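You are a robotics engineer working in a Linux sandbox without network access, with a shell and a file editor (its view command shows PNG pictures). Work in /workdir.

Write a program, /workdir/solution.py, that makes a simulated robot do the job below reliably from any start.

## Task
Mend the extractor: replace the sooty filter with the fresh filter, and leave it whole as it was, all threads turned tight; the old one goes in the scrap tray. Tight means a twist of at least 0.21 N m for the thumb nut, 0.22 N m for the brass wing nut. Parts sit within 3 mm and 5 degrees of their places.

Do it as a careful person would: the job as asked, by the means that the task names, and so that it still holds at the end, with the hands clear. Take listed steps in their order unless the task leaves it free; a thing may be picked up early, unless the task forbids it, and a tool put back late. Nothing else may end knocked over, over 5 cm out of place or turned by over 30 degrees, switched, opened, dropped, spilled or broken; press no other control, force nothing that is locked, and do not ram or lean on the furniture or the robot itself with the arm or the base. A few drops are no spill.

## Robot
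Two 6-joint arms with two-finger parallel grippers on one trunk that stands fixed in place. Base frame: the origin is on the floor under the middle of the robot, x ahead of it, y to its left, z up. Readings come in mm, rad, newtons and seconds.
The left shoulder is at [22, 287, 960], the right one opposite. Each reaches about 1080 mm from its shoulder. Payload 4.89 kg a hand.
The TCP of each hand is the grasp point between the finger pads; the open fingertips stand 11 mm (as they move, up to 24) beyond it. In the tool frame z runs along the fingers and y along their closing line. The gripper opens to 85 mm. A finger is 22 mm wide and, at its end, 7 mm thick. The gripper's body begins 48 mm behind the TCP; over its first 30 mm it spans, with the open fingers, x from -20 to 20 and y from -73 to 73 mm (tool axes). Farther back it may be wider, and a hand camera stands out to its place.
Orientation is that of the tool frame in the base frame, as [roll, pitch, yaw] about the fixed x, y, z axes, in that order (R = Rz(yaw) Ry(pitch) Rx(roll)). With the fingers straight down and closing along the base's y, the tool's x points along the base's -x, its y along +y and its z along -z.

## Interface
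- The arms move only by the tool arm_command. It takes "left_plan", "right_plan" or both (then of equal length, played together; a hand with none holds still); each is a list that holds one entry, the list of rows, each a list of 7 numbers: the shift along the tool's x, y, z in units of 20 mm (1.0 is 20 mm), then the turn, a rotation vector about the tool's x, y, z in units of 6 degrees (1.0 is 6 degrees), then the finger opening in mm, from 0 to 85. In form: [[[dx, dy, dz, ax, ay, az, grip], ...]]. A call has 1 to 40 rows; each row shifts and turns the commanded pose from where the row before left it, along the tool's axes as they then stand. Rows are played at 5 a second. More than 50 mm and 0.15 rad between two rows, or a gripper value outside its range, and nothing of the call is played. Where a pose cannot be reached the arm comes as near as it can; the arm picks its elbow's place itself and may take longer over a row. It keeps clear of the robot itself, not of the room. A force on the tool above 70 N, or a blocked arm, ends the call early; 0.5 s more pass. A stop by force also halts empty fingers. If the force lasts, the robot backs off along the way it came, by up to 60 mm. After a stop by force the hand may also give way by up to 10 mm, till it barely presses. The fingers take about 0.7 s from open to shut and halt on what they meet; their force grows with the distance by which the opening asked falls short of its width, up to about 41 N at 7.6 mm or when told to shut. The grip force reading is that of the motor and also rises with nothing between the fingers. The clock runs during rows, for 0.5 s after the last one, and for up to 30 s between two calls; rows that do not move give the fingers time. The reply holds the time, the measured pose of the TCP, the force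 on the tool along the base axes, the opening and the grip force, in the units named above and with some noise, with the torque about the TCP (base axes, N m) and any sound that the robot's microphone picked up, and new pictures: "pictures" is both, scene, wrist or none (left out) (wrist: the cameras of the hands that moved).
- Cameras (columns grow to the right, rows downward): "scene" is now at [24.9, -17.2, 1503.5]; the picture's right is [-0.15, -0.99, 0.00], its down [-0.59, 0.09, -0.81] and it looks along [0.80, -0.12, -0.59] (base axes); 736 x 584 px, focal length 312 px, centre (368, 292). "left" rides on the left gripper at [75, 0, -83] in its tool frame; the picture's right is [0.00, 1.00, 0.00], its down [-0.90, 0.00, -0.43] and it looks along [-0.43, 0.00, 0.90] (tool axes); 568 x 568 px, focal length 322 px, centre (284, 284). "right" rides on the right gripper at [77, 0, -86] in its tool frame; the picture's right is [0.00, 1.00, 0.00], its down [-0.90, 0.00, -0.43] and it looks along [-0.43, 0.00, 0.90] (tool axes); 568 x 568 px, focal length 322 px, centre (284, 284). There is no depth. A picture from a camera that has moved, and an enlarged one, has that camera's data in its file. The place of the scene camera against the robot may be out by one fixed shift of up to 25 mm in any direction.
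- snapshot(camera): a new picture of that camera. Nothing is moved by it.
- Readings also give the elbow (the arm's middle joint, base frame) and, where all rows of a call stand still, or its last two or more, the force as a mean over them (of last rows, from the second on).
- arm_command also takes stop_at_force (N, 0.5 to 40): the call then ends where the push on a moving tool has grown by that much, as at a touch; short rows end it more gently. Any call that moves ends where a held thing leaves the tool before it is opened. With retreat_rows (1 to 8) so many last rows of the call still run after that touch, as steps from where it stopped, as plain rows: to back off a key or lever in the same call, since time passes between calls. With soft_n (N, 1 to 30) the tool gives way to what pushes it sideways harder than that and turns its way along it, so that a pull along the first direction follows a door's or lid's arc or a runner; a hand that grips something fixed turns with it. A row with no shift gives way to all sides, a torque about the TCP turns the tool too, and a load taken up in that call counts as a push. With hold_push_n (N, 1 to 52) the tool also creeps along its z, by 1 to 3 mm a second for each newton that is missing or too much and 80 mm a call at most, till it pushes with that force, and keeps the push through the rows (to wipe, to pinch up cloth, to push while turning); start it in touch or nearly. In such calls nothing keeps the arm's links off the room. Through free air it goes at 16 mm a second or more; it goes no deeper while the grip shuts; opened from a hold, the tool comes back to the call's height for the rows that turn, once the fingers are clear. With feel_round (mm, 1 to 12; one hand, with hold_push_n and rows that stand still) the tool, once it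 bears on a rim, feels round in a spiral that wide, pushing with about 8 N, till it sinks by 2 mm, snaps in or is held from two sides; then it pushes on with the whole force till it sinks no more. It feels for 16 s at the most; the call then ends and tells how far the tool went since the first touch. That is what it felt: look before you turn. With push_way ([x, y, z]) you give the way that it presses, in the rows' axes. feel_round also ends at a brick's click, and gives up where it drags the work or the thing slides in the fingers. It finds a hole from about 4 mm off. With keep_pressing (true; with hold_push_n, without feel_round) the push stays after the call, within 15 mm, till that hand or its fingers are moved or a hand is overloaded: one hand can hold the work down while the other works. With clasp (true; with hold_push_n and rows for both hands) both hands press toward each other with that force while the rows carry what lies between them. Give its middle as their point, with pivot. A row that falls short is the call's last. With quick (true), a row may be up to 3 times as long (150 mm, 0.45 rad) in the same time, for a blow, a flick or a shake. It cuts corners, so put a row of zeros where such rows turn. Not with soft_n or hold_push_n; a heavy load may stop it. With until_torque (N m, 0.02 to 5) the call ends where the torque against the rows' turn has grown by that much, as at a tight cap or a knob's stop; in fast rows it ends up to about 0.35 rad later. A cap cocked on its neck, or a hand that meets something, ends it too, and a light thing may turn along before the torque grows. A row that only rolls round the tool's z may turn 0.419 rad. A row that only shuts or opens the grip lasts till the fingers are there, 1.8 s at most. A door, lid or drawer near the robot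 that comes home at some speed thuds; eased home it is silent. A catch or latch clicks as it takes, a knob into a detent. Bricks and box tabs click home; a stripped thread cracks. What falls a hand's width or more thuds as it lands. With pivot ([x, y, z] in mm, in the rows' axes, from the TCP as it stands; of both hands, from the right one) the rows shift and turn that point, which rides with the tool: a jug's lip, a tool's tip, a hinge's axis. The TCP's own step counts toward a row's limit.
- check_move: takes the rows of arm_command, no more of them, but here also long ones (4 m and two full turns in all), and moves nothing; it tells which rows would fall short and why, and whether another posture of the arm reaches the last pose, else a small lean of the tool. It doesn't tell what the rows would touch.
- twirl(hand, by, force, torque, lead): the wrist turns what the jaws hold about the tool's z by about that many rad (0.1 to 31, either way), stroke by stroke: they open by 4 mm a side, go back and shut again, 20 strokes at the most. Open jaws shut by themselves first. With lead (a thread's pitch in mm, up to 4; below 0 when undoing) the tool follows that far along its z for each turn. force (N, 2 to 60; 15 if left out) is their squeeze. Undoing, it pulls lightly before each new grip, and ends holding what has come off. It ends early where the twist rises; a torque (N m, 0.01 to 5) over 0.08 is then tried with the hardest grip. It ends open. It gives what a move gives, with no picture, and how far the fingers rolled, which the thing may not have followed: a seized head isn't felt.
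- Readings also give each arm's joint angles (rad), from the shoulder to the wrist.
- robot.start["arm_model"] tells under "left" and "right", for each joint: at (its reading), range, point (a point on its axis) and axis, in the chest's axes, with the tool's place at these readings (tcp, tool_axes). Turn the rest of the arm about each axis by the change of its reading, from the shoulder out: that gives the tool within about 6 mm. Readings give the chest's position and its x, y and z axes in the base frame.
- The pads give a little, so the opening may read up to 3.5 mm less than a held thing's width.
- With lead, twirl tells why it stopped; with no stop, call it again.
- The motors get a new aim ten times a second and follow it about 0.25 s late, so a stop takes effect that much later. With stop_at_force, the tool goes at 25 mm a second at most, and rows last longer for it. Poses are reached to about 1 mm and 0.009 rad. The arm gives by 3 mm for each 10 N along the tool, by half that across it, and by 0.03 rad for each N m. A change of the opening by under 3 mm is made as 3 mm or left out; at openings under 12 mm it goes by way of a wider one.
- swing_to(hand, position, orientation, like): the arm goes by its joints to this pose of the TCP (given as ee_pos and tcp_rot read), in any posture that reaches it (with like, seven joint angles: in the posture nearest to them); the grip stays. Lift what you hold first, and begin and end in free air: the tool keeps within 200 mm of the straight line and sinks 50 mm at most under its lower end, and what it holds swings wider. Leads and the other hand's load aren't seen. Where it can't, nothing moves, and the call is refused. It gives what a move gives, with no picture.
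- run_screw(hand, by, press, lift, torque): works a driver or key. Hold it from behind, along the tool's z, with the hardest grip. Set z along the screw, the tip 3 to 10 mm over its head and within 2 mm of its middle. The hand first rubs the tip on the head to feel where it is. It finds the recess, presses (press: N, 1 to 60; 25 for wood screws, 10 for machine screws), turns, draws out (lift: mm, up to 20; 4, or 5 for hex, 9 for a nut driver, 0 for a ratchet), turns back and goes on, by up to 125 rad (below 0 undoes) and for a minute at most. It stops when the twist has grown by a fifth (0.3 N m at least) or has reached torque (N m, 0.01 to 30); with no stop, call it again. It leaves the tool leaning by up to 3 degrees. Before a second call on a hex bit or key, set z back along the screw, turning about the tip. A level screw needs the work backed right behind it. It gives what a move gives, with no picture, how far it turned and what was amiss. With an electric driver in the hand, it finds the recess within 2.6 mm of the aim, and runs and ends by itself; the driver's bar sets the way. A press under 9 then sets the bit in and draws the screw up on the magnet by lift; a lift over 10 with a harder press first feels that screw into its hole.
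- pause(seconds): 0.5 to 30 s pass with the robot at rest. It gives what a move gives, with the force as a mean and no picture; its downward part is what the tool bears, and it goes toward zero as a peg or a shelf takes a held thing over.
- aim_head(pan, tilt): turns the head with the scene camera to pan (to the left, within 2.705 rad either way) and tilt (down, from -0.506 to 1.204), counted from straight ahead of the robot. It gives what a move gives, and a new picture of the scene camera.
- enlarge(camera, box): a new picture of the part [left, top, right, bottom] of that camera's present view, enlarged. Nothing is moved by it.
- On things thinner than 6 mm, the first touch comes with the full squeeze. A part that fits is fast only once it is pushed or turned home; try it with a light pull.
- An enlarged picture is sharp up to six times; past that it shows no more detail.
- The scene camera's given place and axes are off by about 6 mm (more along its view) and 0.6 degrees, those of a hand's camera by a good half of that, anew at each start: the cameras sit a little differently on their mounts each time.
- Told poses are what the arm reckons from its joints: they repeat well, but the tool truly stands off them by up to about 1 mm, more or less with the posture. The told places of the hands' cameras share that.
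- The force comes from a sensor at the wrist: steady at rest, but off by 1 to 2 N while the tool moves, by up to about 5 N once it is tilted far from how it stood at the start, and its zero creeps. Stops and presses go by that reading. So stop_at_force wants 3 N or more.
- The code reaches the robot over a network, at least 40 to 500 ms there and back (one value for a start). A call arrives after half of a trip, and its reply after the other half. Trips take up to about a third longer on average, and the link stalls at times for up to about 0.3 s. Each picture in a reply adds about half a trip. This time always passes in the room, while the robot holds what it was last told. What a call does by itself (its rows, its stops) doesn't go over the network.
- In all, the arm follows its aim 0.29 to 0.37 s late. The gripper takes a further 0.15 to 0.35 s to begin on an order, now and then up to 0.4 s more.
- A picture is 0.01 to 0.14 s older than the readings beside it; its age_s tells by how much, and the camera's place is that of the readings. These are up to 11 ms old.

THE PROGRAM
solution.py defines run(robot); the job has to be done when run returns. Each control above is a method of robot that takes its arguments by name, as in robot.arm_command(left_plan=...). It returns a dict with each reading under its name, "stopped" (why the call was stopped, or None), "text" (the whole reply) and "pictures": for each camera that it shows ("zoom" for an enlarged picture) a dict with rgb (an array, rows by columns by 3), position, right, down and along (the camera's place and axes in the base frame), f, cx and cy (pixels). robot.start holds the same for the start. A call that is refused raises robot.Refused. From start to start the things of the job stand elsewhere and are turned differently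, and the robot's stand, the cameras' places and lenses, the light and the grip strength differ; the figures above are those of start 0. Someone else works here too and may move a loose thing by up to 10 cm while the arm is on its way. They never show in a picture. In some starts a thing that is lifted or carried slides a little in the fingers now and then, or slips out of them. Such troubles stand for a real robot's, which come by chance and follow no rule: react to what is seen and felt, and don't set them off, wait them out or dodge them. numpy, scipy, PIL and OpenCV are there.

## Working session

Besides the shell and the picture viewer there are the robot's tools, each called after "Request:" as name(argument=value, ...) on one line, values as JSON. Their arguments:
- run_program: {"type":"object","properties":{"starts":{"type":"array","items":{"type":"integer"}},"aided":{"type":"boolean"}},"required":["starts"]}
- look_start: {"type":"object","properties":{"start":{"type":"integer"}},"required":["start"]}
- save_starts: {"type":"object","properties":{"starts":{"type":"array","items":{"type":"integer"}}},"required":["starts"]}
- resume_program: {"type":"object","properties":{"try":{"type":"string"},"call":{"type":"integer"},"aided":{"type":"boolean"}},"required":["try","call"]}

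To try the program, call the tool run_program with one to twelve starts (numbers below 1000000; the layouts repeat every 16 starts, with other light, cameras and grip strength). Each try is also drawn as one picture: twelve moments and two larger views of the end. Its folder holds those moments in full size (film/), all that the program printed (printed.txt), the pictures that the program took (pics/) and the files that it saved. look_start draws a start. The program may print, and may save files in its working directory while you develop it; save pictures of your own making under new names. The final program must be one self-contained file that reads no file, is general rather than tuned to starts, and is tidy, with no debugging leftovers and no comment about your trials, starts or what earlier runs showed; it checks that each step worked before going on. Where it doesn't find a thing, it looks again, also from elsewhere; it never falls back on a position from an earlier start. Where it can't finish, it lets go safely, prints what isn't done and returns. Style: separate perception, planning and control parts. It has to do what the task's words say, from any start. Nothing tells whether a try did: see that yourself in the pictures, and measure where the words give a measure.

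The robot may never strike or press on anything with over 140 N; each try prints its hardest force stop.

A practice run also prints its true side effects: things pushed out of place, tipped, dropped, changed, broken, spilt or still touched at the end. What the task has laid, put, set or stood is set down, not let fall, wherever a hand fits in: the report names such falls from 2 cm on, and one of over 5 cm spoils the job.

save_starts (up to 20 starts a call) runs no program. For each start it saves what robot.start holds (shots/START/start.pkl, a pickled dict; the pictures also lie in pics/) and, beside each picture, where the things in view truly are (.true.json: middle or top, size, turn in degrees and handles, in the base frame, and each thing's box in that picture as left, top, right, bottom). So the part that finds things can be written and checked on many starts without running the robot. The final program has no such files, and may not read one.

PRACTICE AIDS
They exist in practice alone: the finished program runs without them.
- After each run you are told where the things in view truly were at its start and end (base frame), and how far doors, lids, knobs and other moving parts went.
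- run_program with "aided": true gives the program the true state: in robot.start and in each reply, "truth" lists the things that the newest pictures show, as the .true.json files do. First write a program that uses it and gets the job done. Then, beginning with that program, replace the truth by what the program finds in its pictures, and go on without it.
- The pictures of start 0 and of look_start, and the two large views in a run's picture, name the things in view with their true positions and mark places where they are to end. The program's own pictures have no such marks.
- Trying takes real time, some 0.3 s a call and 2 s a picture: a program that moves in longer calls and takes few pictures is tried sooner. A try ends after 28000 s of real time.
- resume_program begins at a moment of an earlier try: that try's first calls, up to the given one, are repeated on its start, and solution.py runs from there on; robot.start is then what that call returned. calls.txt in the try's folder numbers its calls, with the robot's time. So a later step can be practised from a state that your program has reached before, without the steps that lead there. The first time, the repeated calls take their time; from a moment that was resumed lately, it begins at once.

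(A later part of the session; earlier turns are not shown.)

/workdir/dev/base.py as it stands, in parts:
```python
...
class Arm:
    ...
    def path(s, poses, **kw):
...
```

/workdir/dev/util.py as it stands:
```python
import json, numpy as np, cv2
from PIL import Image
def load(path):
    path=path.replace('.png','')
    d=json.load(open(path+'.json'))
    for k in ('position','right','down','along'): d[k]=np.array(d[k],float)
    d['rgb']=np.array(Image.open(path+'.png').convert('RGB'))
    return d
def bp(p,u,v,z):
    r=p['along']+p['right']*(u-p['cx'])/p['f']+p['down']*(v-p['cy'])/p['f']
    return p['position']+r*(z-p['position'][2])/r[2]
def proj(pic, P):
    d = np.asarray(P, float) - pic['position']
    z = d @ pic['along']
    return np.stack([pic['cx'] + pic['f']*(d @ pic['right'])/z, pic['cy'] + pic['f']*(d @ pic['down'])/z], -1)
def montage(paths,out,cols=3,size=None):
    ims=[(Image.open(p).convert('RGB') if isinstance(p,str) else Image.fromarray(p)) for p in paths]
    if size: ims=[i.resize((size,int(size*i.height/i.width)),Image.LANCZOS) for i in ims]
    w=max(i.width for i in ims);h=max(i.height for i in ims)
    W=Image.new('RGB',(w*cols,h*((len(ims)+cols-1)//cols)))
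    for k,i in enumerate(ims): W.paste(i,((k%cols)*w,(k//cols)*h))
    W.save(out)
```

View /workdir/pics/m.png

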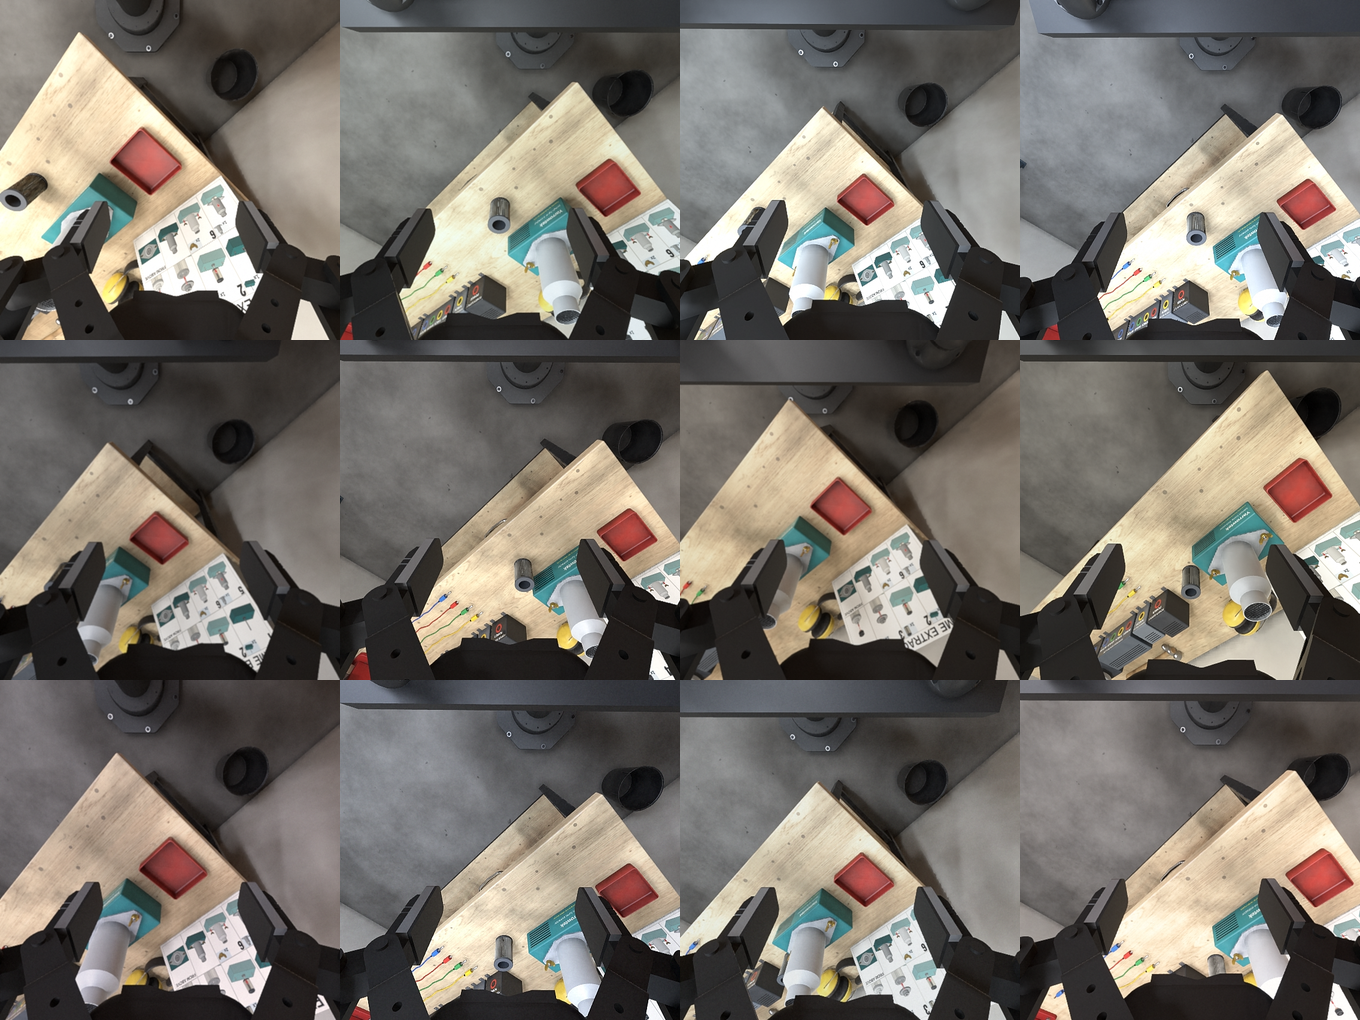

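```bash
mkdir -p /workdir/src; cd /workdir; cat > src/p1_geometry.py <<'E'
"""Replace the filter of a bench fume extractor with a two-armed robot.

The file has five parts: geometry (poses and models of the things), perception
(poses from pictures), planning (reach, clearance, grasps, routes), control
(arm motions and hand skills) and the job itself. Units are mm, rad, N and N m.
"""
import itertools
from dataclasses import dataclass, field
from functools import cached_property, lru_cache

import cv2
import numpy as np
from scipy.spatial.transform import Rotation

# =============================================================================
# Geometry
# =============================================================================

DEG = np.pi / 180
X, Y, Z = np.eye(3)


class Trouble(Exception):
    """A step did not work out."""


def pose(place=(0, 0, 0), axes=np.eye(3)):
    T = np.eye(4)
    T[:3, :3], T[:3, 3] = axes, place
    return T


def turn(axis, angle):
    return Rotation.from_rotvec(np.asarray(axis, float) * angle).as_matrix()


def upright(place, yaw=0.0):
    return pose(place, turn(Z, yaw))


def inverse(T):
    return pose(-T[:3, :3].T @ T[:3, 3], T[:3, :3].T)


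def apply(T, points):
    return np.asarray(points, float) @ T[:3, :3].T + T[:3, 3]


def shifted(T, by):
    return pose(T[:3, 3] + by, T[:3, :3])


def place_of(T):
    return T[:3, 3].copy()


def yaw_of(T):
    return np.arctan2(T[1, 0] - T[0, 1], T[0, 0] + T[1, 1])


def tilt_of(T):
    return np.arccos(np.clip(T[2, 2], -1, 1))


def gap_between(A, B):
    return np.linalg.norm(A[:3, 3] - B[:3, 3])


def wrap(angle, period=2 * np.pi):
    return (angle + period / 2) % period - period / 2


def spread(start, end, spacing):
    """Points at even spacing on a line, without its ends."""
    count = max(1, int(round(np.linalg.norm(end - start) / spacing)))
    return start + np.outer((np.arange(count) + 0.5) / count, end - start)


def lines(ends, spacing):
    """Points and tangents on straight edges."""
    runs = [spread(a, b, spacing) for a, b in ends]
    ways = [np.tile((b - a) / np.linalg.norm(b - a), (len(run), 1)) for (a, b), run in zip(ends, runs)]
    return list(zip(runs, ways))


class Frustum:
    """A cylinder or cut cone on the z axis through `at`, with an optional bore."""

    def __init__(self, low, high, radius, top_radius=None, bore=0.0, at=(0, 0)):
        self.low, self.high, self.bore = low, high, bore
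        self.radii = (radius, radius if top_radius is None else top_radius)
        self.at = np.array([*at, 0.0])

    def distance(self, points):
        r = np.hypot(points[..., 0] - self.at[0], points[..., 1] - self.at[1])
        z = points[..., 2]
        radial = r - np.interp(z, (self.low, self.high), self.radii)
        if self.bore:
            radial = np.maximum(radial, self.bore - r)
        return np.maximum(radial, np.maximum(self.low - z, z - self.high))

    def ring(self, radius, height, spacing):
        angles = np.linspace(0, 2 * np.pi, max(10, int(2 * np.pi * radius / spacing)), endpoint=False)
        out = np.c_[np.cos(angles), np.sin(angles), 0 * angles]
        return self.at + radius * out + height * Z, np.cross(Z, out)

    def contours(self, eye, spacing):
        found = [self.ring(r, z, spacing) for r, z in zip(self.radii, (self.low, self.high))]
        if self.bore:
            found += [self.ring(self.bore, z, spacing) for z in (self.low, self.high)]
        ex, ey, ez = eye - self.at
        slope = (self.radii[1] - self.radii[0]) / (self.high - self.low)
        ratio = (self.radii[0] + slope * (ez - self.low)) / max(np.hypot(ex, ey), 1e-6)
        if abs(ratio) < 1:
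            for side in (-1, 1):
                out = turn(Z, np.arctan2(ey, ex) + side * np.arccos(ratio))[:, 0]
                ends = [self.at + r * out + z * Z for r, z in zip(self.radii, (self.low, self.high))]
                found += lines([ends], spacing)
        return found

    def skin(self, spacing):
        heights = np.linspace(self.low, self.high, 2 + int((self.high - self.low) / spacing))
        return np.vstack([self.ring(np.interp(z, (self.low, self.high), self.radii), z, spacing)[0] for z in heights])


class Prism:
    """A convex polygon (anticlockwise, in the xy plane of `frame`) drawn out along z."""

    def __init__(self, corners, low, high, frame=np.eye(4)):
        corners = np.array(corners, float)
        sides = np.roll(corners, -1, 0) - corners
        normals = np.c_[sides[:, 1], -sides[:, 0], 0 * sides[:, 0]] / np.hypot(*sides.T)[:, None]
        self.faces = [apply(frame, np.c_[corners, np.full(len(corners), z)]) for z in (low, high)]
        self.normals = np.vstack([normals, -Z, Z]) @ frame[:3, :3].T
        self.offsets = np.sum(self.normals * np.vstack([self.faces[0], self.faces[0][0], self.faces[1][0]]), 1)

    def distance(self, points):
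        return (points @ self.normals.T - self.offsets).max(-1)

    def contours(self, eye, spacing):
        ends = [pair for face in self.faces for pair in zip(face, np.roll(face, -1, 0))]
        return lines(ends + list(zip(*self.faces)), spacing)

    def skin(self, spacing):
        return np.vstack(self.faces + [points for points, _ in self.contours(None, spacing)])


def box(xs, ys, zs, frame=np.eye(4)):
    (x0, x1), (y0, y1) = sorted(xs), sorted(ys)
    return Prism([(x0, y0), (x1, y0), (x1, y1), (x0, y1)], *zs, frame)


class Shape:
    """A thing's model: a union of simple solids, and the name of its main colour."""

    def __init__(self, solids, colour=None):
        self.solids, self.colour = solids, colour

    def distance(self, points):
        """Signed distance; too small, never too large, near corners."""
        return np.min([solid.distance(points) for solid in self.solids], 0)

    @cached_property
    def skin(self):
        return np.vstack([solid.skin(7.0) for solid in self.solids])

    @cached_property
    def middle(self):
        return (self.skin.min(0) + self.skin.max(0)) / 2

    @cached_property
    def size(self):
        return np.linalg.norm(self.skin - self.middle, axis=1).max()

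    @cached_property
    def core(self):
        """Points well inside the main solid."""
        skin = self.solids[0].skin(7.0)
        skin = skin[np.linspace(0, len(skin) - 1, 40).astype(int)]
        return skin.mean(0) + 0.7 * (skin - skin.mean(0))


@dataclass
class Body:
    shape: Shape
    pose: np.ndarray

    def distance(self, points):
        return self.shape.distance(apply(inverse(self.pose), points))

    @property
    def middle(self):
        return apply(self.pose, self.shape.middle)


# The extractor's parts. Each origin is the middle of the part's underside.
DECK = 76.0
STUD_OFFSET, STUD_TOP, ROD_TOP = 83.0, DECK + 18, DECK + 115
FLANGE, FILTER_HEIGHT, LID_HEIGHT = 4.0, 85.0, 16.0
PITCH = 1.5
TRAY_FLOOR = 4.0


def threaded_pin(x, top):
    return [Frustum(DECK, top - 1, 4.0, at=(x, 0)), Frustum(top - 1, top, 4.0, 3.0, at=(x, 0))]


def wing(yaw):
    outline = [(7, 3), (12, 4), (18, 11), (18, 20), (13.3, 21), (6.5, 11)]
    return Prism(outline, -2, 2, pose(axes=turn(Z, yaw) @ turn(X, np.pi / 2)))


CASE = Shape([box((-106.7, 106.7), (-64.2, 64.2), (0.8, DECK - 0.8))], 'teal')
HOUSING = Shape(CASE.solids + threaded_pin(0, ROD_TOP) + threaded_pin(-STUD_OFFSET, STUD_TOP)
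                + threaded_pin(STUD_OFFSET, STUD_TOP), 'teal')
FLANGE_HALF = [(98, -8), (98, 8), (88, 18), (22, 53), (-22, 53), (-88, 18)]
COWL = Shape([Frustum(FLANGE, 124, 42), Frustum(124, 141, 42, 25.5), Frustum(141, 172, 25.5),
              Prism(FLANGE_HALF + [(-x, -y) for x, y in FLANGE_HALF], 0, FLANGE)], 'grey')
FILTER = Shape([Frustum(5, 80, 28, bore=17), Frustum(0, 5, 29, bore=17), Frustum(80, 85, 29, bore=17)], 'dark')
LID = Shape([Frustum(0, 4, 29, bore=5), Frustum(4, LID_HEIGHT, 14, bore=5)], 'grey')
THUMB_NUT = Shape([Frustum(5, 18, 15, bore=4.4), Frustum(0, 5, 9, bore=4.4)], 'dark')
WING_NUT = Shape([Frustum(0, 10.5, 8.3, bore=4.4), wing(0), wing(np.pi)], 'brass')
TRAY = Shape([box((-57.5, 57.5), (-67.5, 67.5), (0, TRAY_FLOOR))]
             + [box((s * 54.5, s * 57.5), (-67.5, 67.5), (0, 30)) for s in (-1, 1)]
             + [box((-57.5, 57.5), (s * 64.5, s * 67.5), (0, 30)) for s in (-1, 1)], 'red')


def fingertip(opening):
    """How far the fingertips stand beyond the TCP."""
    return np.sqrt(57.4 ** 2 - (opening / 2 - 5.5) ** 2) - 32.9


def pads(opening):
    tip = fingertip(opening)
    return [box((-11, 11), (s * opening / 2, s * (opening / 2 + 7.5)), (tip - 37.5, tip)) for s in (-1, 1)]


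def link(start, end, half_width):
    """A finger link between two (y, z) joints."""
    way = np.subtract(end, start)
    frame = pose((0, *start), turn(X, np.arctan2(-way[0], way[1])))
    return box((-half_width, half_width), (-6.5, 6.5), (-6, np.linalg.norm(way) + 6), frame)


@lru_cache(maxsize=None)
def hand_shape(opening):
    """The gripper with its camera, in the tool frame."""
    tip = fingertip(opening)
    y, z = opening / 2 + 7.7, tip - 44.6
    swing = np.arctan2(37, 43.9) - np.arctan2(y - 13.2, z + 77.5)
    knuckle_y = 30.6 + 31.5 * np.cos(swing) + 4.1 * np.sin(swing)
    knuckle_z = -80 + 31.5 * np.sin(swing) - 4.1 * np.cos(swing)
    solids = pads(opening)
    for s in (-1, 1):
        solids += [box((-11, 11), (s * y, s * (y + 6.5)), (tip - 45, tip - 8)),
                   link((s * 13.2, -77.5), (s * y, z), 19.5),
                   link((s * knuckle_y, knuckle_z), (s * (y + 18), z - 5), 13.5)]
    camera = pose((78, 0, -90), turn(Y, -25.6 * DEG))
    return Shape(solids + [Frustum(-200, -90, 38.5), box((-30, 30), (-30, 30), (-90, -60)),
                           box((-53, -31), (-16, 16), (-113, -75)), box((-15, 15), (-15, 15), (-15, 15), camera)])
E
cat > src/p2_perception.py <<'E'


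# =============================================================================
# Perception
# =============================================================================

class View:
    """A picture with its camera, and the hand that may hide things in it."""

    def __init__(self, picture, camera=None, hand=None):
        self.rgb = np.asarray(picture['rgb'])
        self.camera = camera_of(picture) if camera is None else camera
        self.focal, self.centre = picture['f'], np.array([picture['cx'], picture['cy']], float)
        self.extent = np.array(self.rgb.shape[1::-1])
        self.hand = hand

    @property
    def eye(self):
        return self.camera[:3, 3]

    def project(self, points):
        """Pixel coordinates, and the size of a pixel at each point."""
        local = apply(inverse(self.camera), points)
        depth = np.maximum(local[..., 2:], 1.0)
        return self.centre + self.focal * local[..., :2] / depth, depth[..., 0] / self.focal

    def shows(self, pixels, border=3):
        return np.all((pixels > border) & (pixels < self.extent - border), -1)

    def at_height(self, pixel, height):
        ray = self.camera[:3, :3] @ np.append((np.asarray(pixel) - self.centre) / self.focal, 1)
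        return self.eye + ray * (height - self.eye[2]) / ray[2]

    @cached_property
    def tones(self):
        return cv2.GaussianBlur(np.log(self.rgb.astype(np.float32) + 15), (0, 0), 1.0)

    @cached_property
    def colours(self):
        """For each colour name, how much each pixel is of that colour (0 to 1)."""
        red, green, blue = cv2.split(np.log(cv2.GaussianBlur(self.rgb.astype(np.float32), (0, 0), 1.2) + 4))
        warmth = red - blue
        woody = (warmth > 0.1) & (warmth < 0.55) & (green > np.log(100)) & (red > green)
        wood_warmth, wood_tone = (np.median(warmth[woody]), np.median(green[woody])) if woody.any() else (0.25, 5.2)

        def above(value, level, width):
            return np.clip((value - level) / width + 0.5, 0, 1)

        found = {'teal': above(green - red, 0.18, 0.12),
                 'red': above(red - green, 0.5, 0.2) * above(blue - green, -0.45, 0.2),
                 'brass': above(green - blue, 0.45, 0.2),
                 'dark': above(wood_tone - green, 0.6, 0.3)}
        plain = (1 - found['teal']) * (1 - found['red']) * (1 - found['brass'])
        found['grey'] = plain * above(wood_warmth - warmth, 0.12, 0.08) * above(green, wood_tone - 1.2, 0.3)
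        found['wood'] = plain * (1 - found['dark']) * above(warmth, wood_warmth - 0.12, 0.08)
        found['dark'] = plain * found['dark']
        return found

    def colour_at(self, name, points):
        pixels, _ = self.project(points)
        return pick(self.colours[name], pixels)

    def edge_maps(self, shrink):
        """Edge strength (0 to 1) for eight directions of the normal, in a shrunk picture."""
        size = np.maximum((self.extent / shrink).astype(int), 8)
        small = cv2.resize(self.tones, tuple(size), interpolation=cv2.INTER_AREA)
        gx, gy = (cv2.Sobel(small, cv2.CV_32F, *order) / 8 for order in ((1, 0), (0, 1)))
        slopes = [np.abs(gx * np.cos(a) + gy * np.sin(a)).max(2) for a in np.arange(8) * np.pi / 8]
        across = [np.maximum(slopes[k] - slopes[(k + 4) % 8], 0) for k in range(8)]
        return np.array([cv2.GaussianBlur(s / (s + 0.04), (0, 0), 0.8) for s in across]), size / self.extent


def camera_of(picture):
    left, _, right = np.linalg.svd(np.column_stack([picture[key] for key in ('right', 'down', 'along')]))
    return pose(picture['position'], left @ right)


def pick(image, pixels, *layer):
    """The image's values at pixels; 0 outside it."""
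    columns, rows = np.moveaxis(np.floor(pixels).astype(int), -1, 0)
    height, width = image.shape[-2:]
    inside = (columns >= 0) & (columns < width) & (rows >= 0) & (rows < height)
    return inside * image[(*layer, rows.clip(0, height - 1), columns.clip(0, width - 1))]


SIGHT_STEPS = 0.6 * 1.2 ** np.arange(34)


def outline(body, view, others=()):
    """The contour points of a body that the view can show, and their tangents, in the body's frame."""
    eye = apply(inverse(body.pose), view.eye)
    spacing = np.clip(body.shape.size / 14, 1.2, 4.0)
    points, tangents = map(np.vstack, zip(*(c for solid in body.shape.solids for c in solid.contours(eye, spacing))))
    rays = (eye - points) / np.linalg.norm(eye - points, axis=1)[:, None]
    keep = view.shows(view.project(apply(body.pose, points))[0]) & (np.abs(np.sum(rays * tangents, 1)) < 0.95)
    points, tangents, rays = points[keep], tangents[keep], rays[keep]
    steps = np.minimum(SIGHT_STEPS, np.linalg.norm(eye - body.shape.middle) - 45)
    sight = points[:, None] + rays[:, None] * steps[:, None]
    seen = body.shape.distance(sight).min(1, initial=1) > -0.1
    for other in [*others, *([view.hand] if view.hand else [])]:
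        seen[seen] = other.distance(apply(body.pose, sight[seen, 4:])).min(1, initial=1) > -0.1
    return points[seen], tangents[seen]


def picture_normals(view, points, tangents):
    pixels, grain = view.project(points)
    way = view.project(points + 0.1 * tangents)[0] - pixels
    return pixels, np.c_[-way[:, 1], way[:, 0]] / np.hypot(*way.T)[:, None], grain


def nearest_edges(view, pixels, normals, reach):
    """For each contour pixel the offset along its normal of the likeliest edge, and that edge's strength."""
    offsets = np.arange(-int(reach.max()) - 3, int(reach.max()) + 4)
    profile = 0
    for aside in (-2, 0, 2):
        spots = pixels[:, None] - 0.5 + offsets[:, None] * normals[:, None] + aside * (normals[:, ::-1] * (-1, 1))[:, None]
        profile = profile + cv2.remap(view.tones, spots.astype(np.float32), None, cv2.INTER_LINEAR,
                                      borderMode=cv2.BORDER_REPLICATE) / 3
    slope = np.linalg.norm(profile[:, 2:] - profile[:, :-2], axis=2) / 2
    before, here, after = slope[:, :-2], slope[:, 1:-1], slope[:, 2:]
    spot = offsets[2:-2] + 0.5 * (after - before) / np.maximum(2 * here - before - after, 1e-6)
    strength = np.where((here >= before) & (here > after), here ** 2 / (here ** 2 + 0.025 ** 2), 0)
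    best = np.argmax(strength * np.exp(-2 * np.minimum((spot / reach[:, None]) ** 2, 50)), 1)[:, None]
    return np.take_along_axis(spot, best, 1)[:, 0], np.take_along_axis(strength, best, 1)[:, 0]


@dataclass
class Sighting:
    pose: np.ndarray
    support: float


def fit(body, views, doubt, others=(), reach=2.5, start=None):
    """Move a body until its contours lie on the pictures' edges.

    `doubt` is the uncertainty of the body's given pose: three shifts and three
    turns about its middle, along its own axes. `reach` is the first search width.
    """
    doubt, middle = np.asarray(doubt, float), body.shape.middle
    T = body.pose if start is None else start
    support = 0.0
    for round_ in range(9):
        if round_ % 4 == 0:
            outlines = [outline(Body(body.shape, T), view, others) for view in views]
        rows, misses, weights, hits = [], [], [], []
        for view, (points, tangents) in zip(views, outlines):
            if len(points) < 8:
                continue
            world = apply(T, points)
            pixels, normals, grain = picture_normals(view, world, tangents @ T[:3, :3].T)
            noise = np.hypot(0.15, 0.5 * grain)
            width = np.maximum(reach * 0.65 ** round_, 3 * noise)
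            offset, strength = nearest_edges(view, pixels, normals, width / grain)
            miss = offset * grain
            across = np.column_stack([np.sum((view.project(world + 0.1 * axis)[0] - pixels) * normals, 1)
                                      for axis in T[:3, :3].T]) * grain[:, None] / 0.1
            agreement = strength * np.maximum(1 - (miss / width) ** 2, 0) ** 2
            rows.append(np.c_[across, np.cross(points - middle, across)])
            misses.append(miss)
            weights.append(agreement / noise ** 2 * min(1, 30 / len(points)))
            hits.append(agreement)
        if not rows:
            return Sighting(T, 0.0)
        J, miss, weight = np.vstack(rows) * doubt, np.concatenate(misses), np.concatenate(weights)
        away = inverse(body.pose) @ T
        drift = np.r_[apply(away, middle) - middle, Rotation.from_matrix(away[:3, :3]).as_rotvec()]
        step = doubt * np.linalg.solve(J.T @ (J * weight[:, None]) + np.eye(6),
                                       J.T @ (weight * miss) - drift / np.where(doubt > 0, doubt, np.inf))
        T = T @ pose(middle + step[:3], turn(step[3:], 1)) @ pose(-middle)
        support = np.concatenate(hits).mean()
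    return Sighting(T, support)


def disc(radius, spacing):
    ticks = np.arange(-int(radius / spacing), int(radius / spacing) + 1) * spacing
    xs, ys = np.meshgrid(ticks, ticks)
    inside = np.hypot(xs, ys) <= radius
    return np.c_[xs[inside], ys[inside], 0 * xs[inside]]


def peaks(scores, places, apart, count):
    """Indices of the best scores whose places lie apart."""
    scores, found = scores.copy(), []
    while len(found) < count and scores.max() > -np.inf:
        found.append(int(np.argmax(scores)))
        scores[np.linalg.norm(places - places[found[-1]], axis=1) < apart] = -np.inf
    return found


def colour_spots(body, view, radius, count=4):
    """Poses within a radius at which the view has the body's colour, and less of it all round."""
    shifts = disc(radius, max(body.shape.size / 8, radius / 60))
    core = apply(body.pose, body.shape.core)
    ring = Frustum(0, 1, 1, at=body.middle[:2]).ring(1.6 * body.shape.size, body.middle[2], body.shape.size / 2)[0]
    inside, around = (view.colour_at(body.shape.colour, points + shifts[:, None]).mean(1) for points in (core, ring))
    best = peaks(inside - 0.5 * around, shifts, body.shape.size * 0.7, count)
    return [shifted(body.pose, shifts[k]) for k in best if inside[k] > 0.4]


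def search(body, view, radius, yaws, doubt, others=()):
    """The best sighting of a body within a radius of its given pose, turned by one of the yaws."""
    spacing = max(radius / 10, 0.5)
    shifts = disc(radius, spacing)
    maps, scale = view.edge_maps(max(1.0, spacing / view.project(body.middle)[1] / 1.5))
    scores, poses = [], []
    for yaw in yaws:
        T = pose(body.middle, turn(Z, yaw)) @ pose(-body.middle) @ body.pose
        points, tangents = outline(Body(body.shape, T), view, others)
        if len(points) < 8:
            continue
        world = apply(T, points)
        _, normals, _ = picture_normals(view, world, tangents @ T[:3, :3].T)
        layer = np.round(np.arctan2(normals[:, 1], normals[:, 0]) / (np.pi / 8)).astype(int) % 8
        score = pick(maps, view.project(world + shifts[:, None])[0] * scale, layer).mean(1)
        for k in peaks(score, shifts, 3 * spacing, 2):
            scores.append(score[k])
            poses.append(shifted(T, shifts[k]))
    starts = [poses[k] for k in np.argsort(scores)[::-1][:3]]
    found = [fit(Body(body.shape, T), [view], doubt, others, max(2.0, 2 * spacing)) for T in starts]
    return max(found, key=lambda sighting: sighting.support, default=Sighting(body.pose, 0.0))
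E
cat > dev/lib.py <<'E'
import sys, json, glob, os
sys.path.insert(0,'/workdir/dev')
for _f in sorted(glob.glob('/workdir/src/p*.py')): exec(compile(open(_f).read(),_f,'exec'))
from util import load, montage
np.set_printoptions(precision=2,suppress=True,linewidth=200)
def draw(view, bodies, others=(), img=None, col=(0,255,0), k=1):
    img=cv2.resize(view.rgb,None,fx=k,fy=k,interpolation=cv2.INTER_CUBIC) if img is None else img
    for b in bodies:
        P,_=outline(b,view,others)
        for u,v in view.project(apply(b.pose,P))[0]*k: cv2.circle(img,(int((u-.5)*16),int((v-.5)*16)),14,col,-1,cv2.LINE_AA,4)
    return img
def desc(T): return '%s yaw %.1f tilt %.1f'%(T[:3,3].round(2),yaw_of(T)/DEG,tilt_of(T)/DEG)
E
cat > dev/t1.py <<'E'
from lib import *
import time
R='runs/015_start7/pics/'
tests=[(R+'312_zoom',THUMB_NUT,(623,36,900),0),(R+'330_zoom',LID,(608,-34,900),0),(R+'335_zoom',FILTER,(771,100,976),0),(R+'350_zoom',HOUSING,(770,100,900),-46),(R+'268_zoom',WING_NUT,(564,101,900),7),(R+'270_left',COWL,(770,100,976),-46),('runs/023_start7/pics/294_zoom',COWL,(770,100,976),-46),('runs/023_start7/pics/279_zoom',COWL,(770,100,1016),-46),(R+'281_scene',TRAY,(617,256,900),-45)]
ims=[]
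for f,sh,p,y in tests:
    v=View(load(f)); t=time.time()
    s=search(Body(sh,upright(p,y*DEG)),v,12 if 'sc' not in f and '023' not in f else 25,[0],[10,10,3,0,0,0.1])
    print(f[-9:],desc(s.pose),round(s.support,2),round(time.time()-t,2))
    ims.append(draw(v,[Body(sh,s.pose)]))
montage(ims,'pics/m.png',cols=3,size=560)
E
python dev/t1.py
```

```text
/312_zoom [623.02  38.39 897.32] yaw -0.0 tilt 0.0 0.78 0.07
/330_zoom [608.33 -31.93 896.81] yaw 0.0 tilt 0.0 0.63 0.05
/335_zoom [770.54 102.63 972.94] yaw 0.0 tilt 0.0 0.69 0.07
/350_zoom [769.01 102.27 897.68] yaw -45.8 tilt 0.0 0.68 0.08Traceback (most recent call last):
  File "/workdir/dev/t1.py", line 7, in <module>
    v=View(load(f)); t=time.time()
           ~~~~^^^
  File "/workdir/dev/util.py", line 5, in load
    d=json.load(open(path+'.json'))
                ~~~~^^^^^^^^^^^^^^
FileNotFoundError: [Errno 2] No such file or directory: 'runs/015_start7/pics/268_zoom.json'
```

View /workdir/pics/m.png

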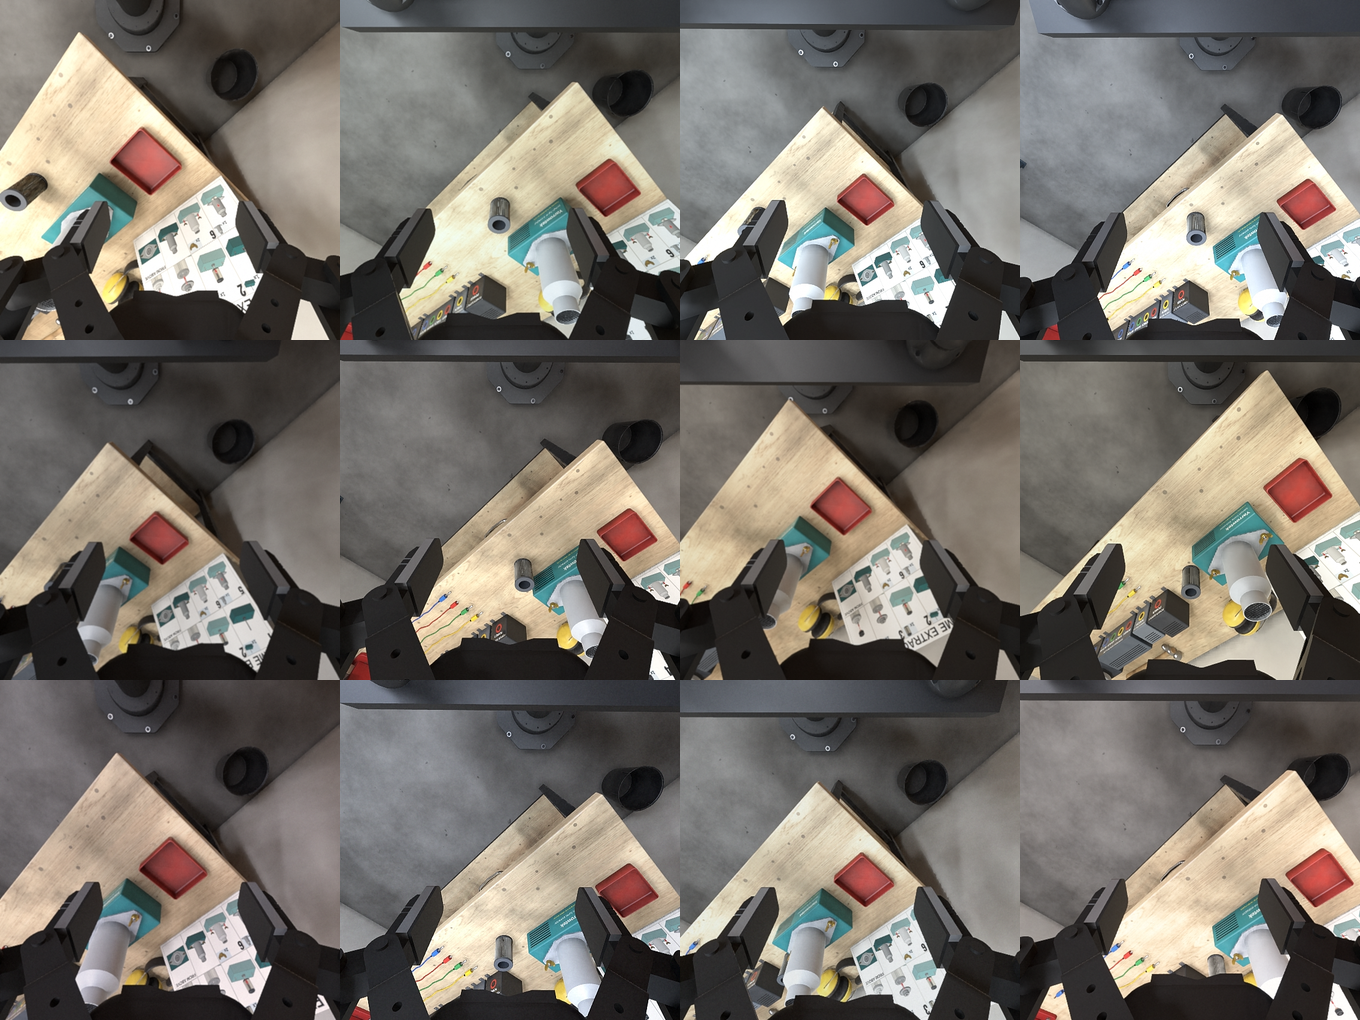

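```bash
cd /workdir; sed -i "s#R+'268_zoom'#'runs/013_start7/pics/268_zoom'#; s#R+'270_left'#'runs/013_start7/pics/270_left'#; s#R+'281_scene'#'runs/013_start7/pics/281_scene'#" dev/t1.py; python dev/t1.py
```

```text
/312_zoom [623.02  38.39 897.32] yaw -0.0 tilt 0.0 0.78 0.07
/330_zoom [608.33 -31.93 896.81] yaw 0.0 tilt 0.0 0.63 0.08
/335_zoom [770.54 102.63 972.94] yaw 0.0 tilt 0.0 0.69 0.09
/350_zoom [769.01 102.27 897.68] yaw -45.8 tilt 0.0 0.68 0.09
/268_zoom [563.18 103.37 897.67] yaw 7.1 tilt 0.0 0.81 0.08
/270_left [767.75 102.77 976.07] yaw -47.2 tilt 0.0 0.46 0.35
/294_zoom [777.02 106.17 988.23] yaw -46.2 tilt 0.0 0.41 0.14
/279_zoom [ 794.07  113.55 1015.12] yaw -45.1 tilt 0.0 0.64 0.06
281_scene [633.86 269.12 899.79] yaw -45.4 tilt 0.0 0.41 0.54
```

View /workdir/pics/m.png

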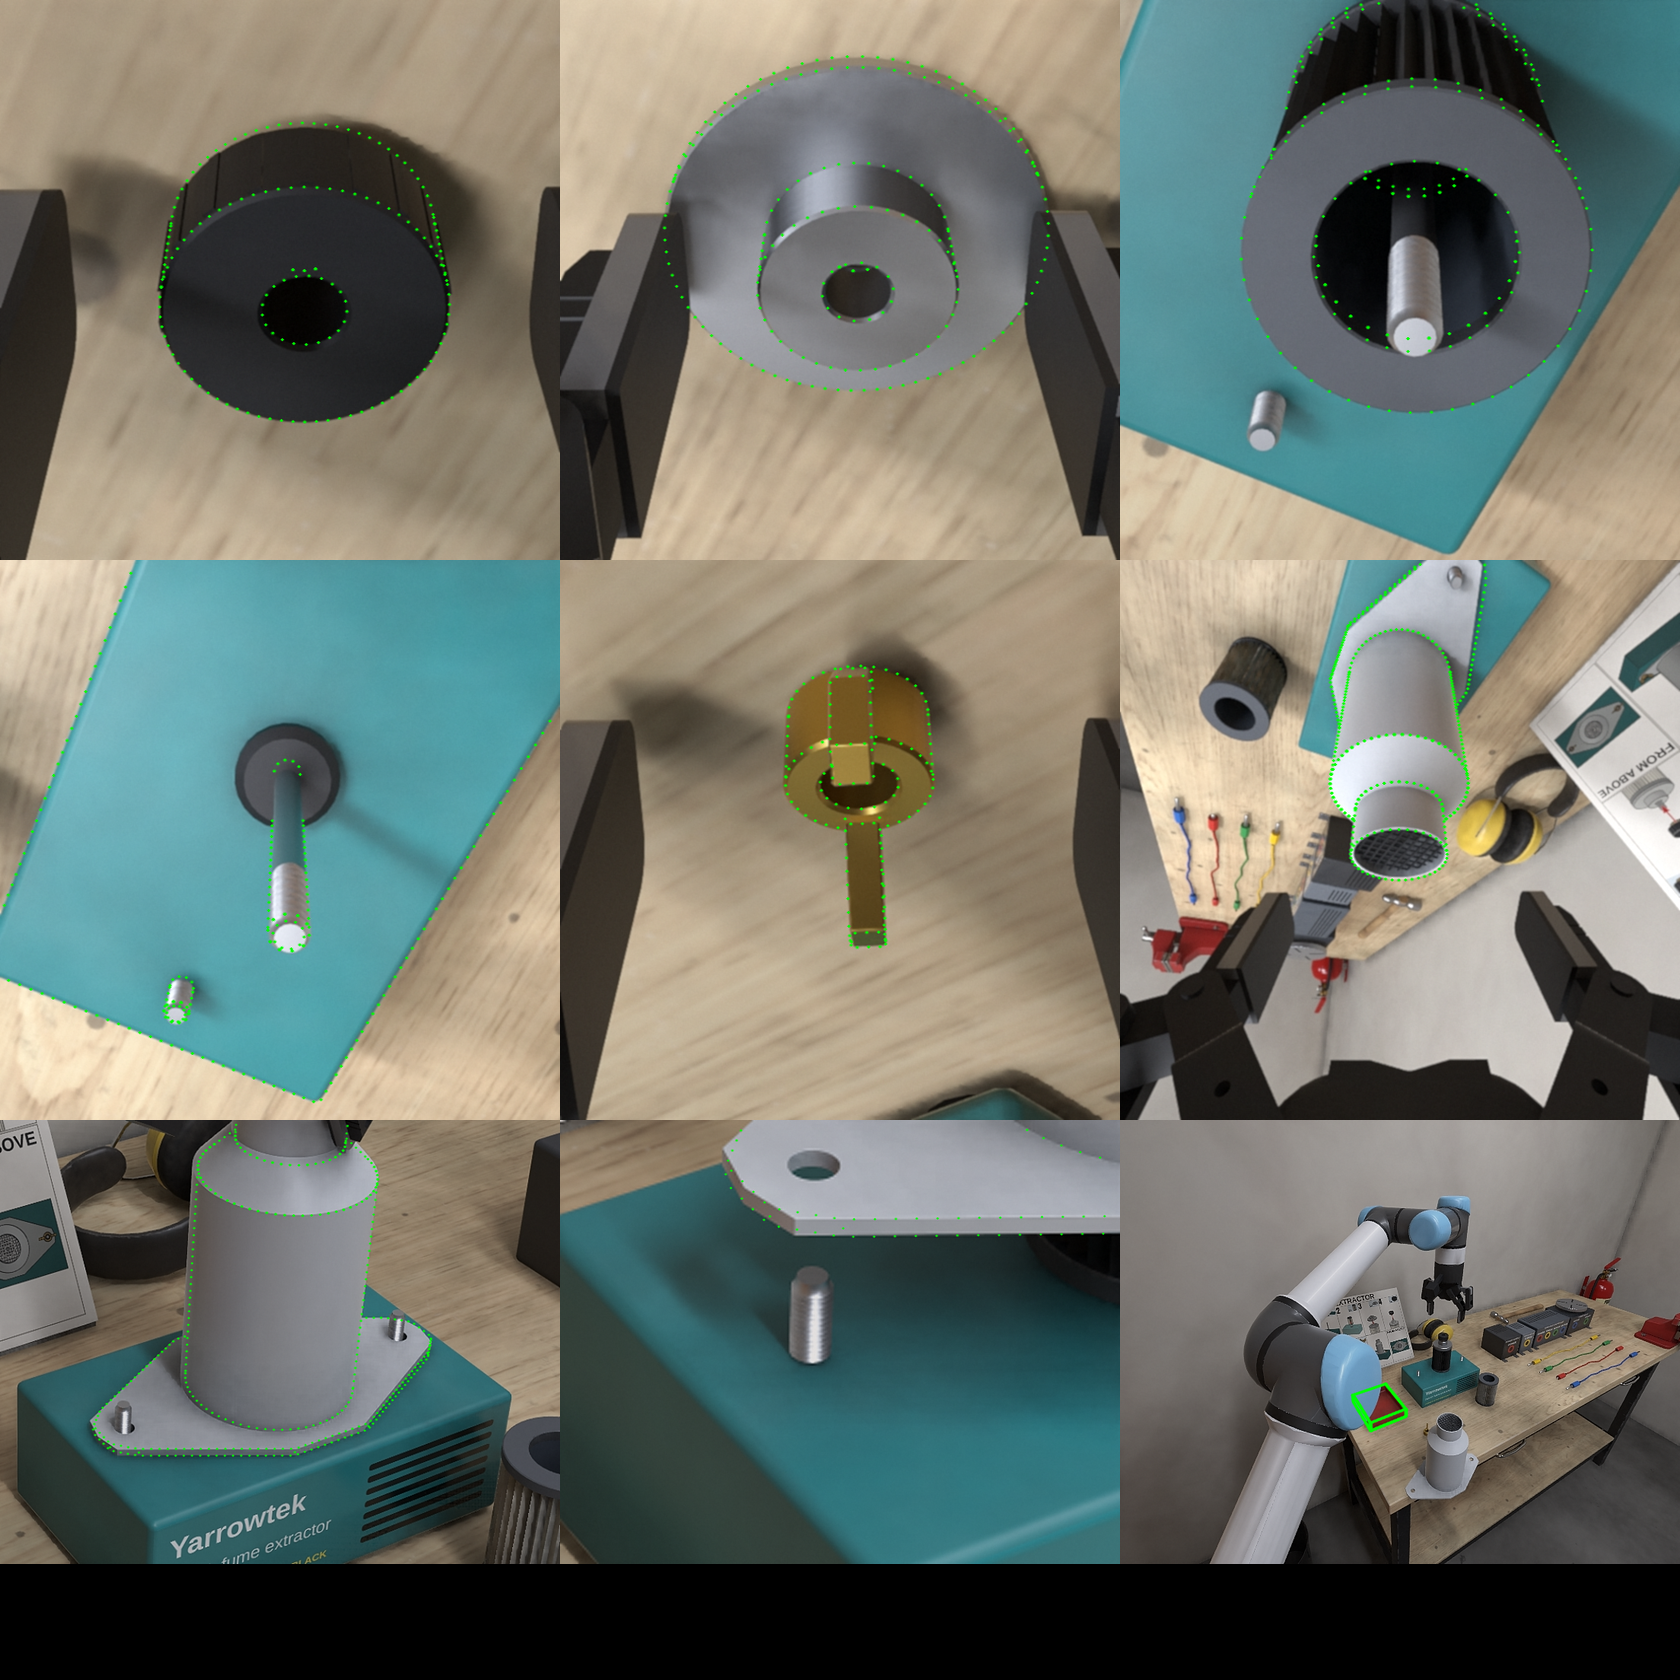

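```bash
cd /workdir; cat > dev/t2.py <<'E'
from lib import *
def scan(make,x0,cases,doubt,steps=(0.8,0.4,0.2,0.1),names=None):
    x=np.array(x0,float)
    poses=[search(Body(make(x,c),T),v,8,[0],doubt).pose for v,T,c in cases]
    def score(x): return np.mean([fit(Body(make(x,c),P),[v],doubt,reach=1.0).support for (v,T,c),P in zip(cases,poses)])
    best=score(x); print('start',best)
    for st in steps:
        for i in range(len(x)):
            for s in(1,-1):
                ok=False
                while True:
                    y=x.copy(); y[i]+=s*st; sc=score(y)
                    if sc>best+1e-3: x,best,ok=y,sc,True
                    else: break
                if ok: break
        poses=[fit(Body(make(x,c),P),[v],doubt,reach=1.0).pose for (v,T,c),P in zip(cases,poses)]
        print(st,x,round(best,3))
    for P in poses: print('  ',desc(P))
    return x,poses
if __name__=='__main__':
    def cowl(x,c=None):
        r,z1,z2,rn,top,L,e,k1,k2,m1,m2=x
        H=[(L,-e),(L,e),(k1,k2),(m1,m2),(-m1,m2),(-k1,k2)]
        return Shape([Frustum(4,z1,r),Frustum(z1,z2,r,rn),Frustum(z2,172,rn),Prism(H+[(-a,-b) for a,b in H],0,4)])
    cases=[(View(load('runs/013_start7/pics/270_left')),upright((769.5,102.5,973.5),-46*DEG),0),(View(load('runs/023_start7/pics/294_zoom')),upright((777,106,988),-46*DEG),0),(View(load('runs/023_start7/pics/305_zoom')),upright((777,106,988),-46*DEG),0)]
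    x,ps=scan(cowl,[43,124,141,25.5,172,98,8,88,18,22,53],cases,[10,10,10,0,0,.05],steps=(1,.5,.25))
    montage([draw(v,[Body(cowl(x),P)],k=1) for (v,_,_),P in zip(cases,ps)][:2],'pics/m.png',cols=2)
E
python dev/t2.py; ls runs/0{05,06,07,08,09,10,11}_start2/pics runs/012_start3/pics | grep -c png
```

```text
start 0.5705139936410396
1 [ 43.  124.  144.   25.5 172.   97.    8.   85.   18.   20.   53. ] 0.696
0.5 [ 43.  124.5 144.   25.5 172.   97.5   8.   85.5  18.   20.   53. ] 0.728
0.25 [ 43.  124.5 144.   25.5 172.   97.5   8.   85.5  18.   20.   53. ] 0.728
   [769.1  101.94 974.99] yaw -45.5 tilt 0.0
   [769.6  106.74 992.86] yaw -45.9 tilt 0.0
   [768.53 108.66 993.11] yaw -45.5 tilt 0.0
124
```

View /workdir/pics/m.png

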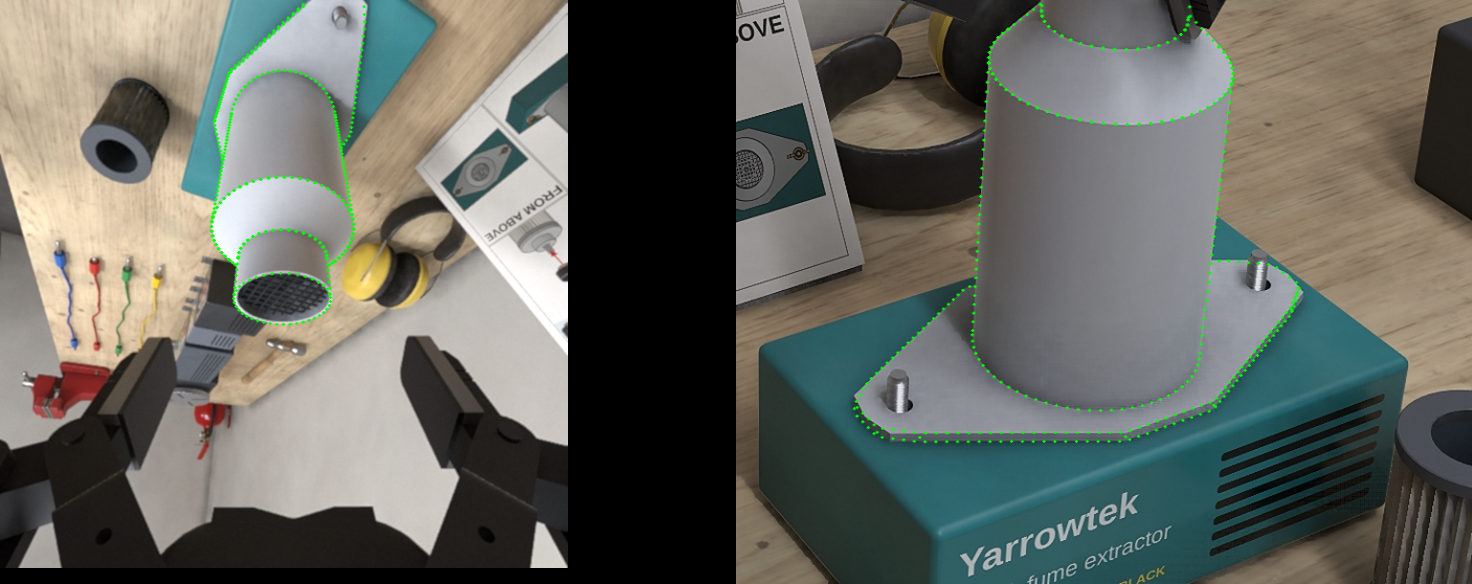

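```bash
cd /workdir; sed -i 's/FLANGE_HALF = .*/FLANGE_HALF = [(97.7, -8), (97.7, 8), (85.5, 18), (20, 53), (-20, 53), (-85.5, 18)]/; s/Frustum(FLANGE, 124, 42), Frustum(124, 141, 42, 25.5), Frustum(141, 172, 25.5)/Frustum(FLANGE, 124.3, 43), Frustum(124.3, 144, 43, 25.5), Frustum(144, 172, 25.5)/' src/p1_geometry.py
cat > dev/t3.py <<'E'
from lib import *
import pickle
def mount(n,side):
    s=pickle.load(open(f'shots/{n}/start.pkl','rb'))
    T=pose(s[side+'_ee_pos'],Rotation.from_euler('xyz',s[side+'_tcp_rot']).as_matrix())
    return inverse(T)@camera_of(s['pictures'][side]), s
def toolview(f,n,side):
    p=load(f); M,_=mount(n,side); return View(p,camera=M)
if __name__=='__main__':
    M,s=mount(7,'left'); print(M)
    err=upright((0,0,0),0); Q=turn(Z,160*DEG)@np.diag([1,-1,-1.]); e=Q.T@[0,2.3,-2.9]; print(e)
    ims=[]
    for f,g in [('runs/017_start7/pics/365_zoom',0),('runs/016_start7/pics/377_zoom',50.5),('runs/015_start7/pics/330_zoom',50.5),('runs/015_start7/pics/338_zoom',85.2)]:
        if not os.path.exists(f+'.png'): print('no',f); continue
        v=toolview(f,7,'left'); ims.append(draw(v,[Body(Shape(pads(g)),pose(e))],k=1.4))
    montage(ims,'pics/m.png',cols=2)
E
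python dev/t3.py
```

```text
[[ -0.    -0.9   -0.43  76.6 ]
 [  1.     0.    -0.     0.23]
 [  0.    -0.43   0.9  -84.4 ]
 [  0.     0.     0.     1.  ]]
[0.79 2.16 2.9 ]
no runs/016_start7/pics/377_zoom
```

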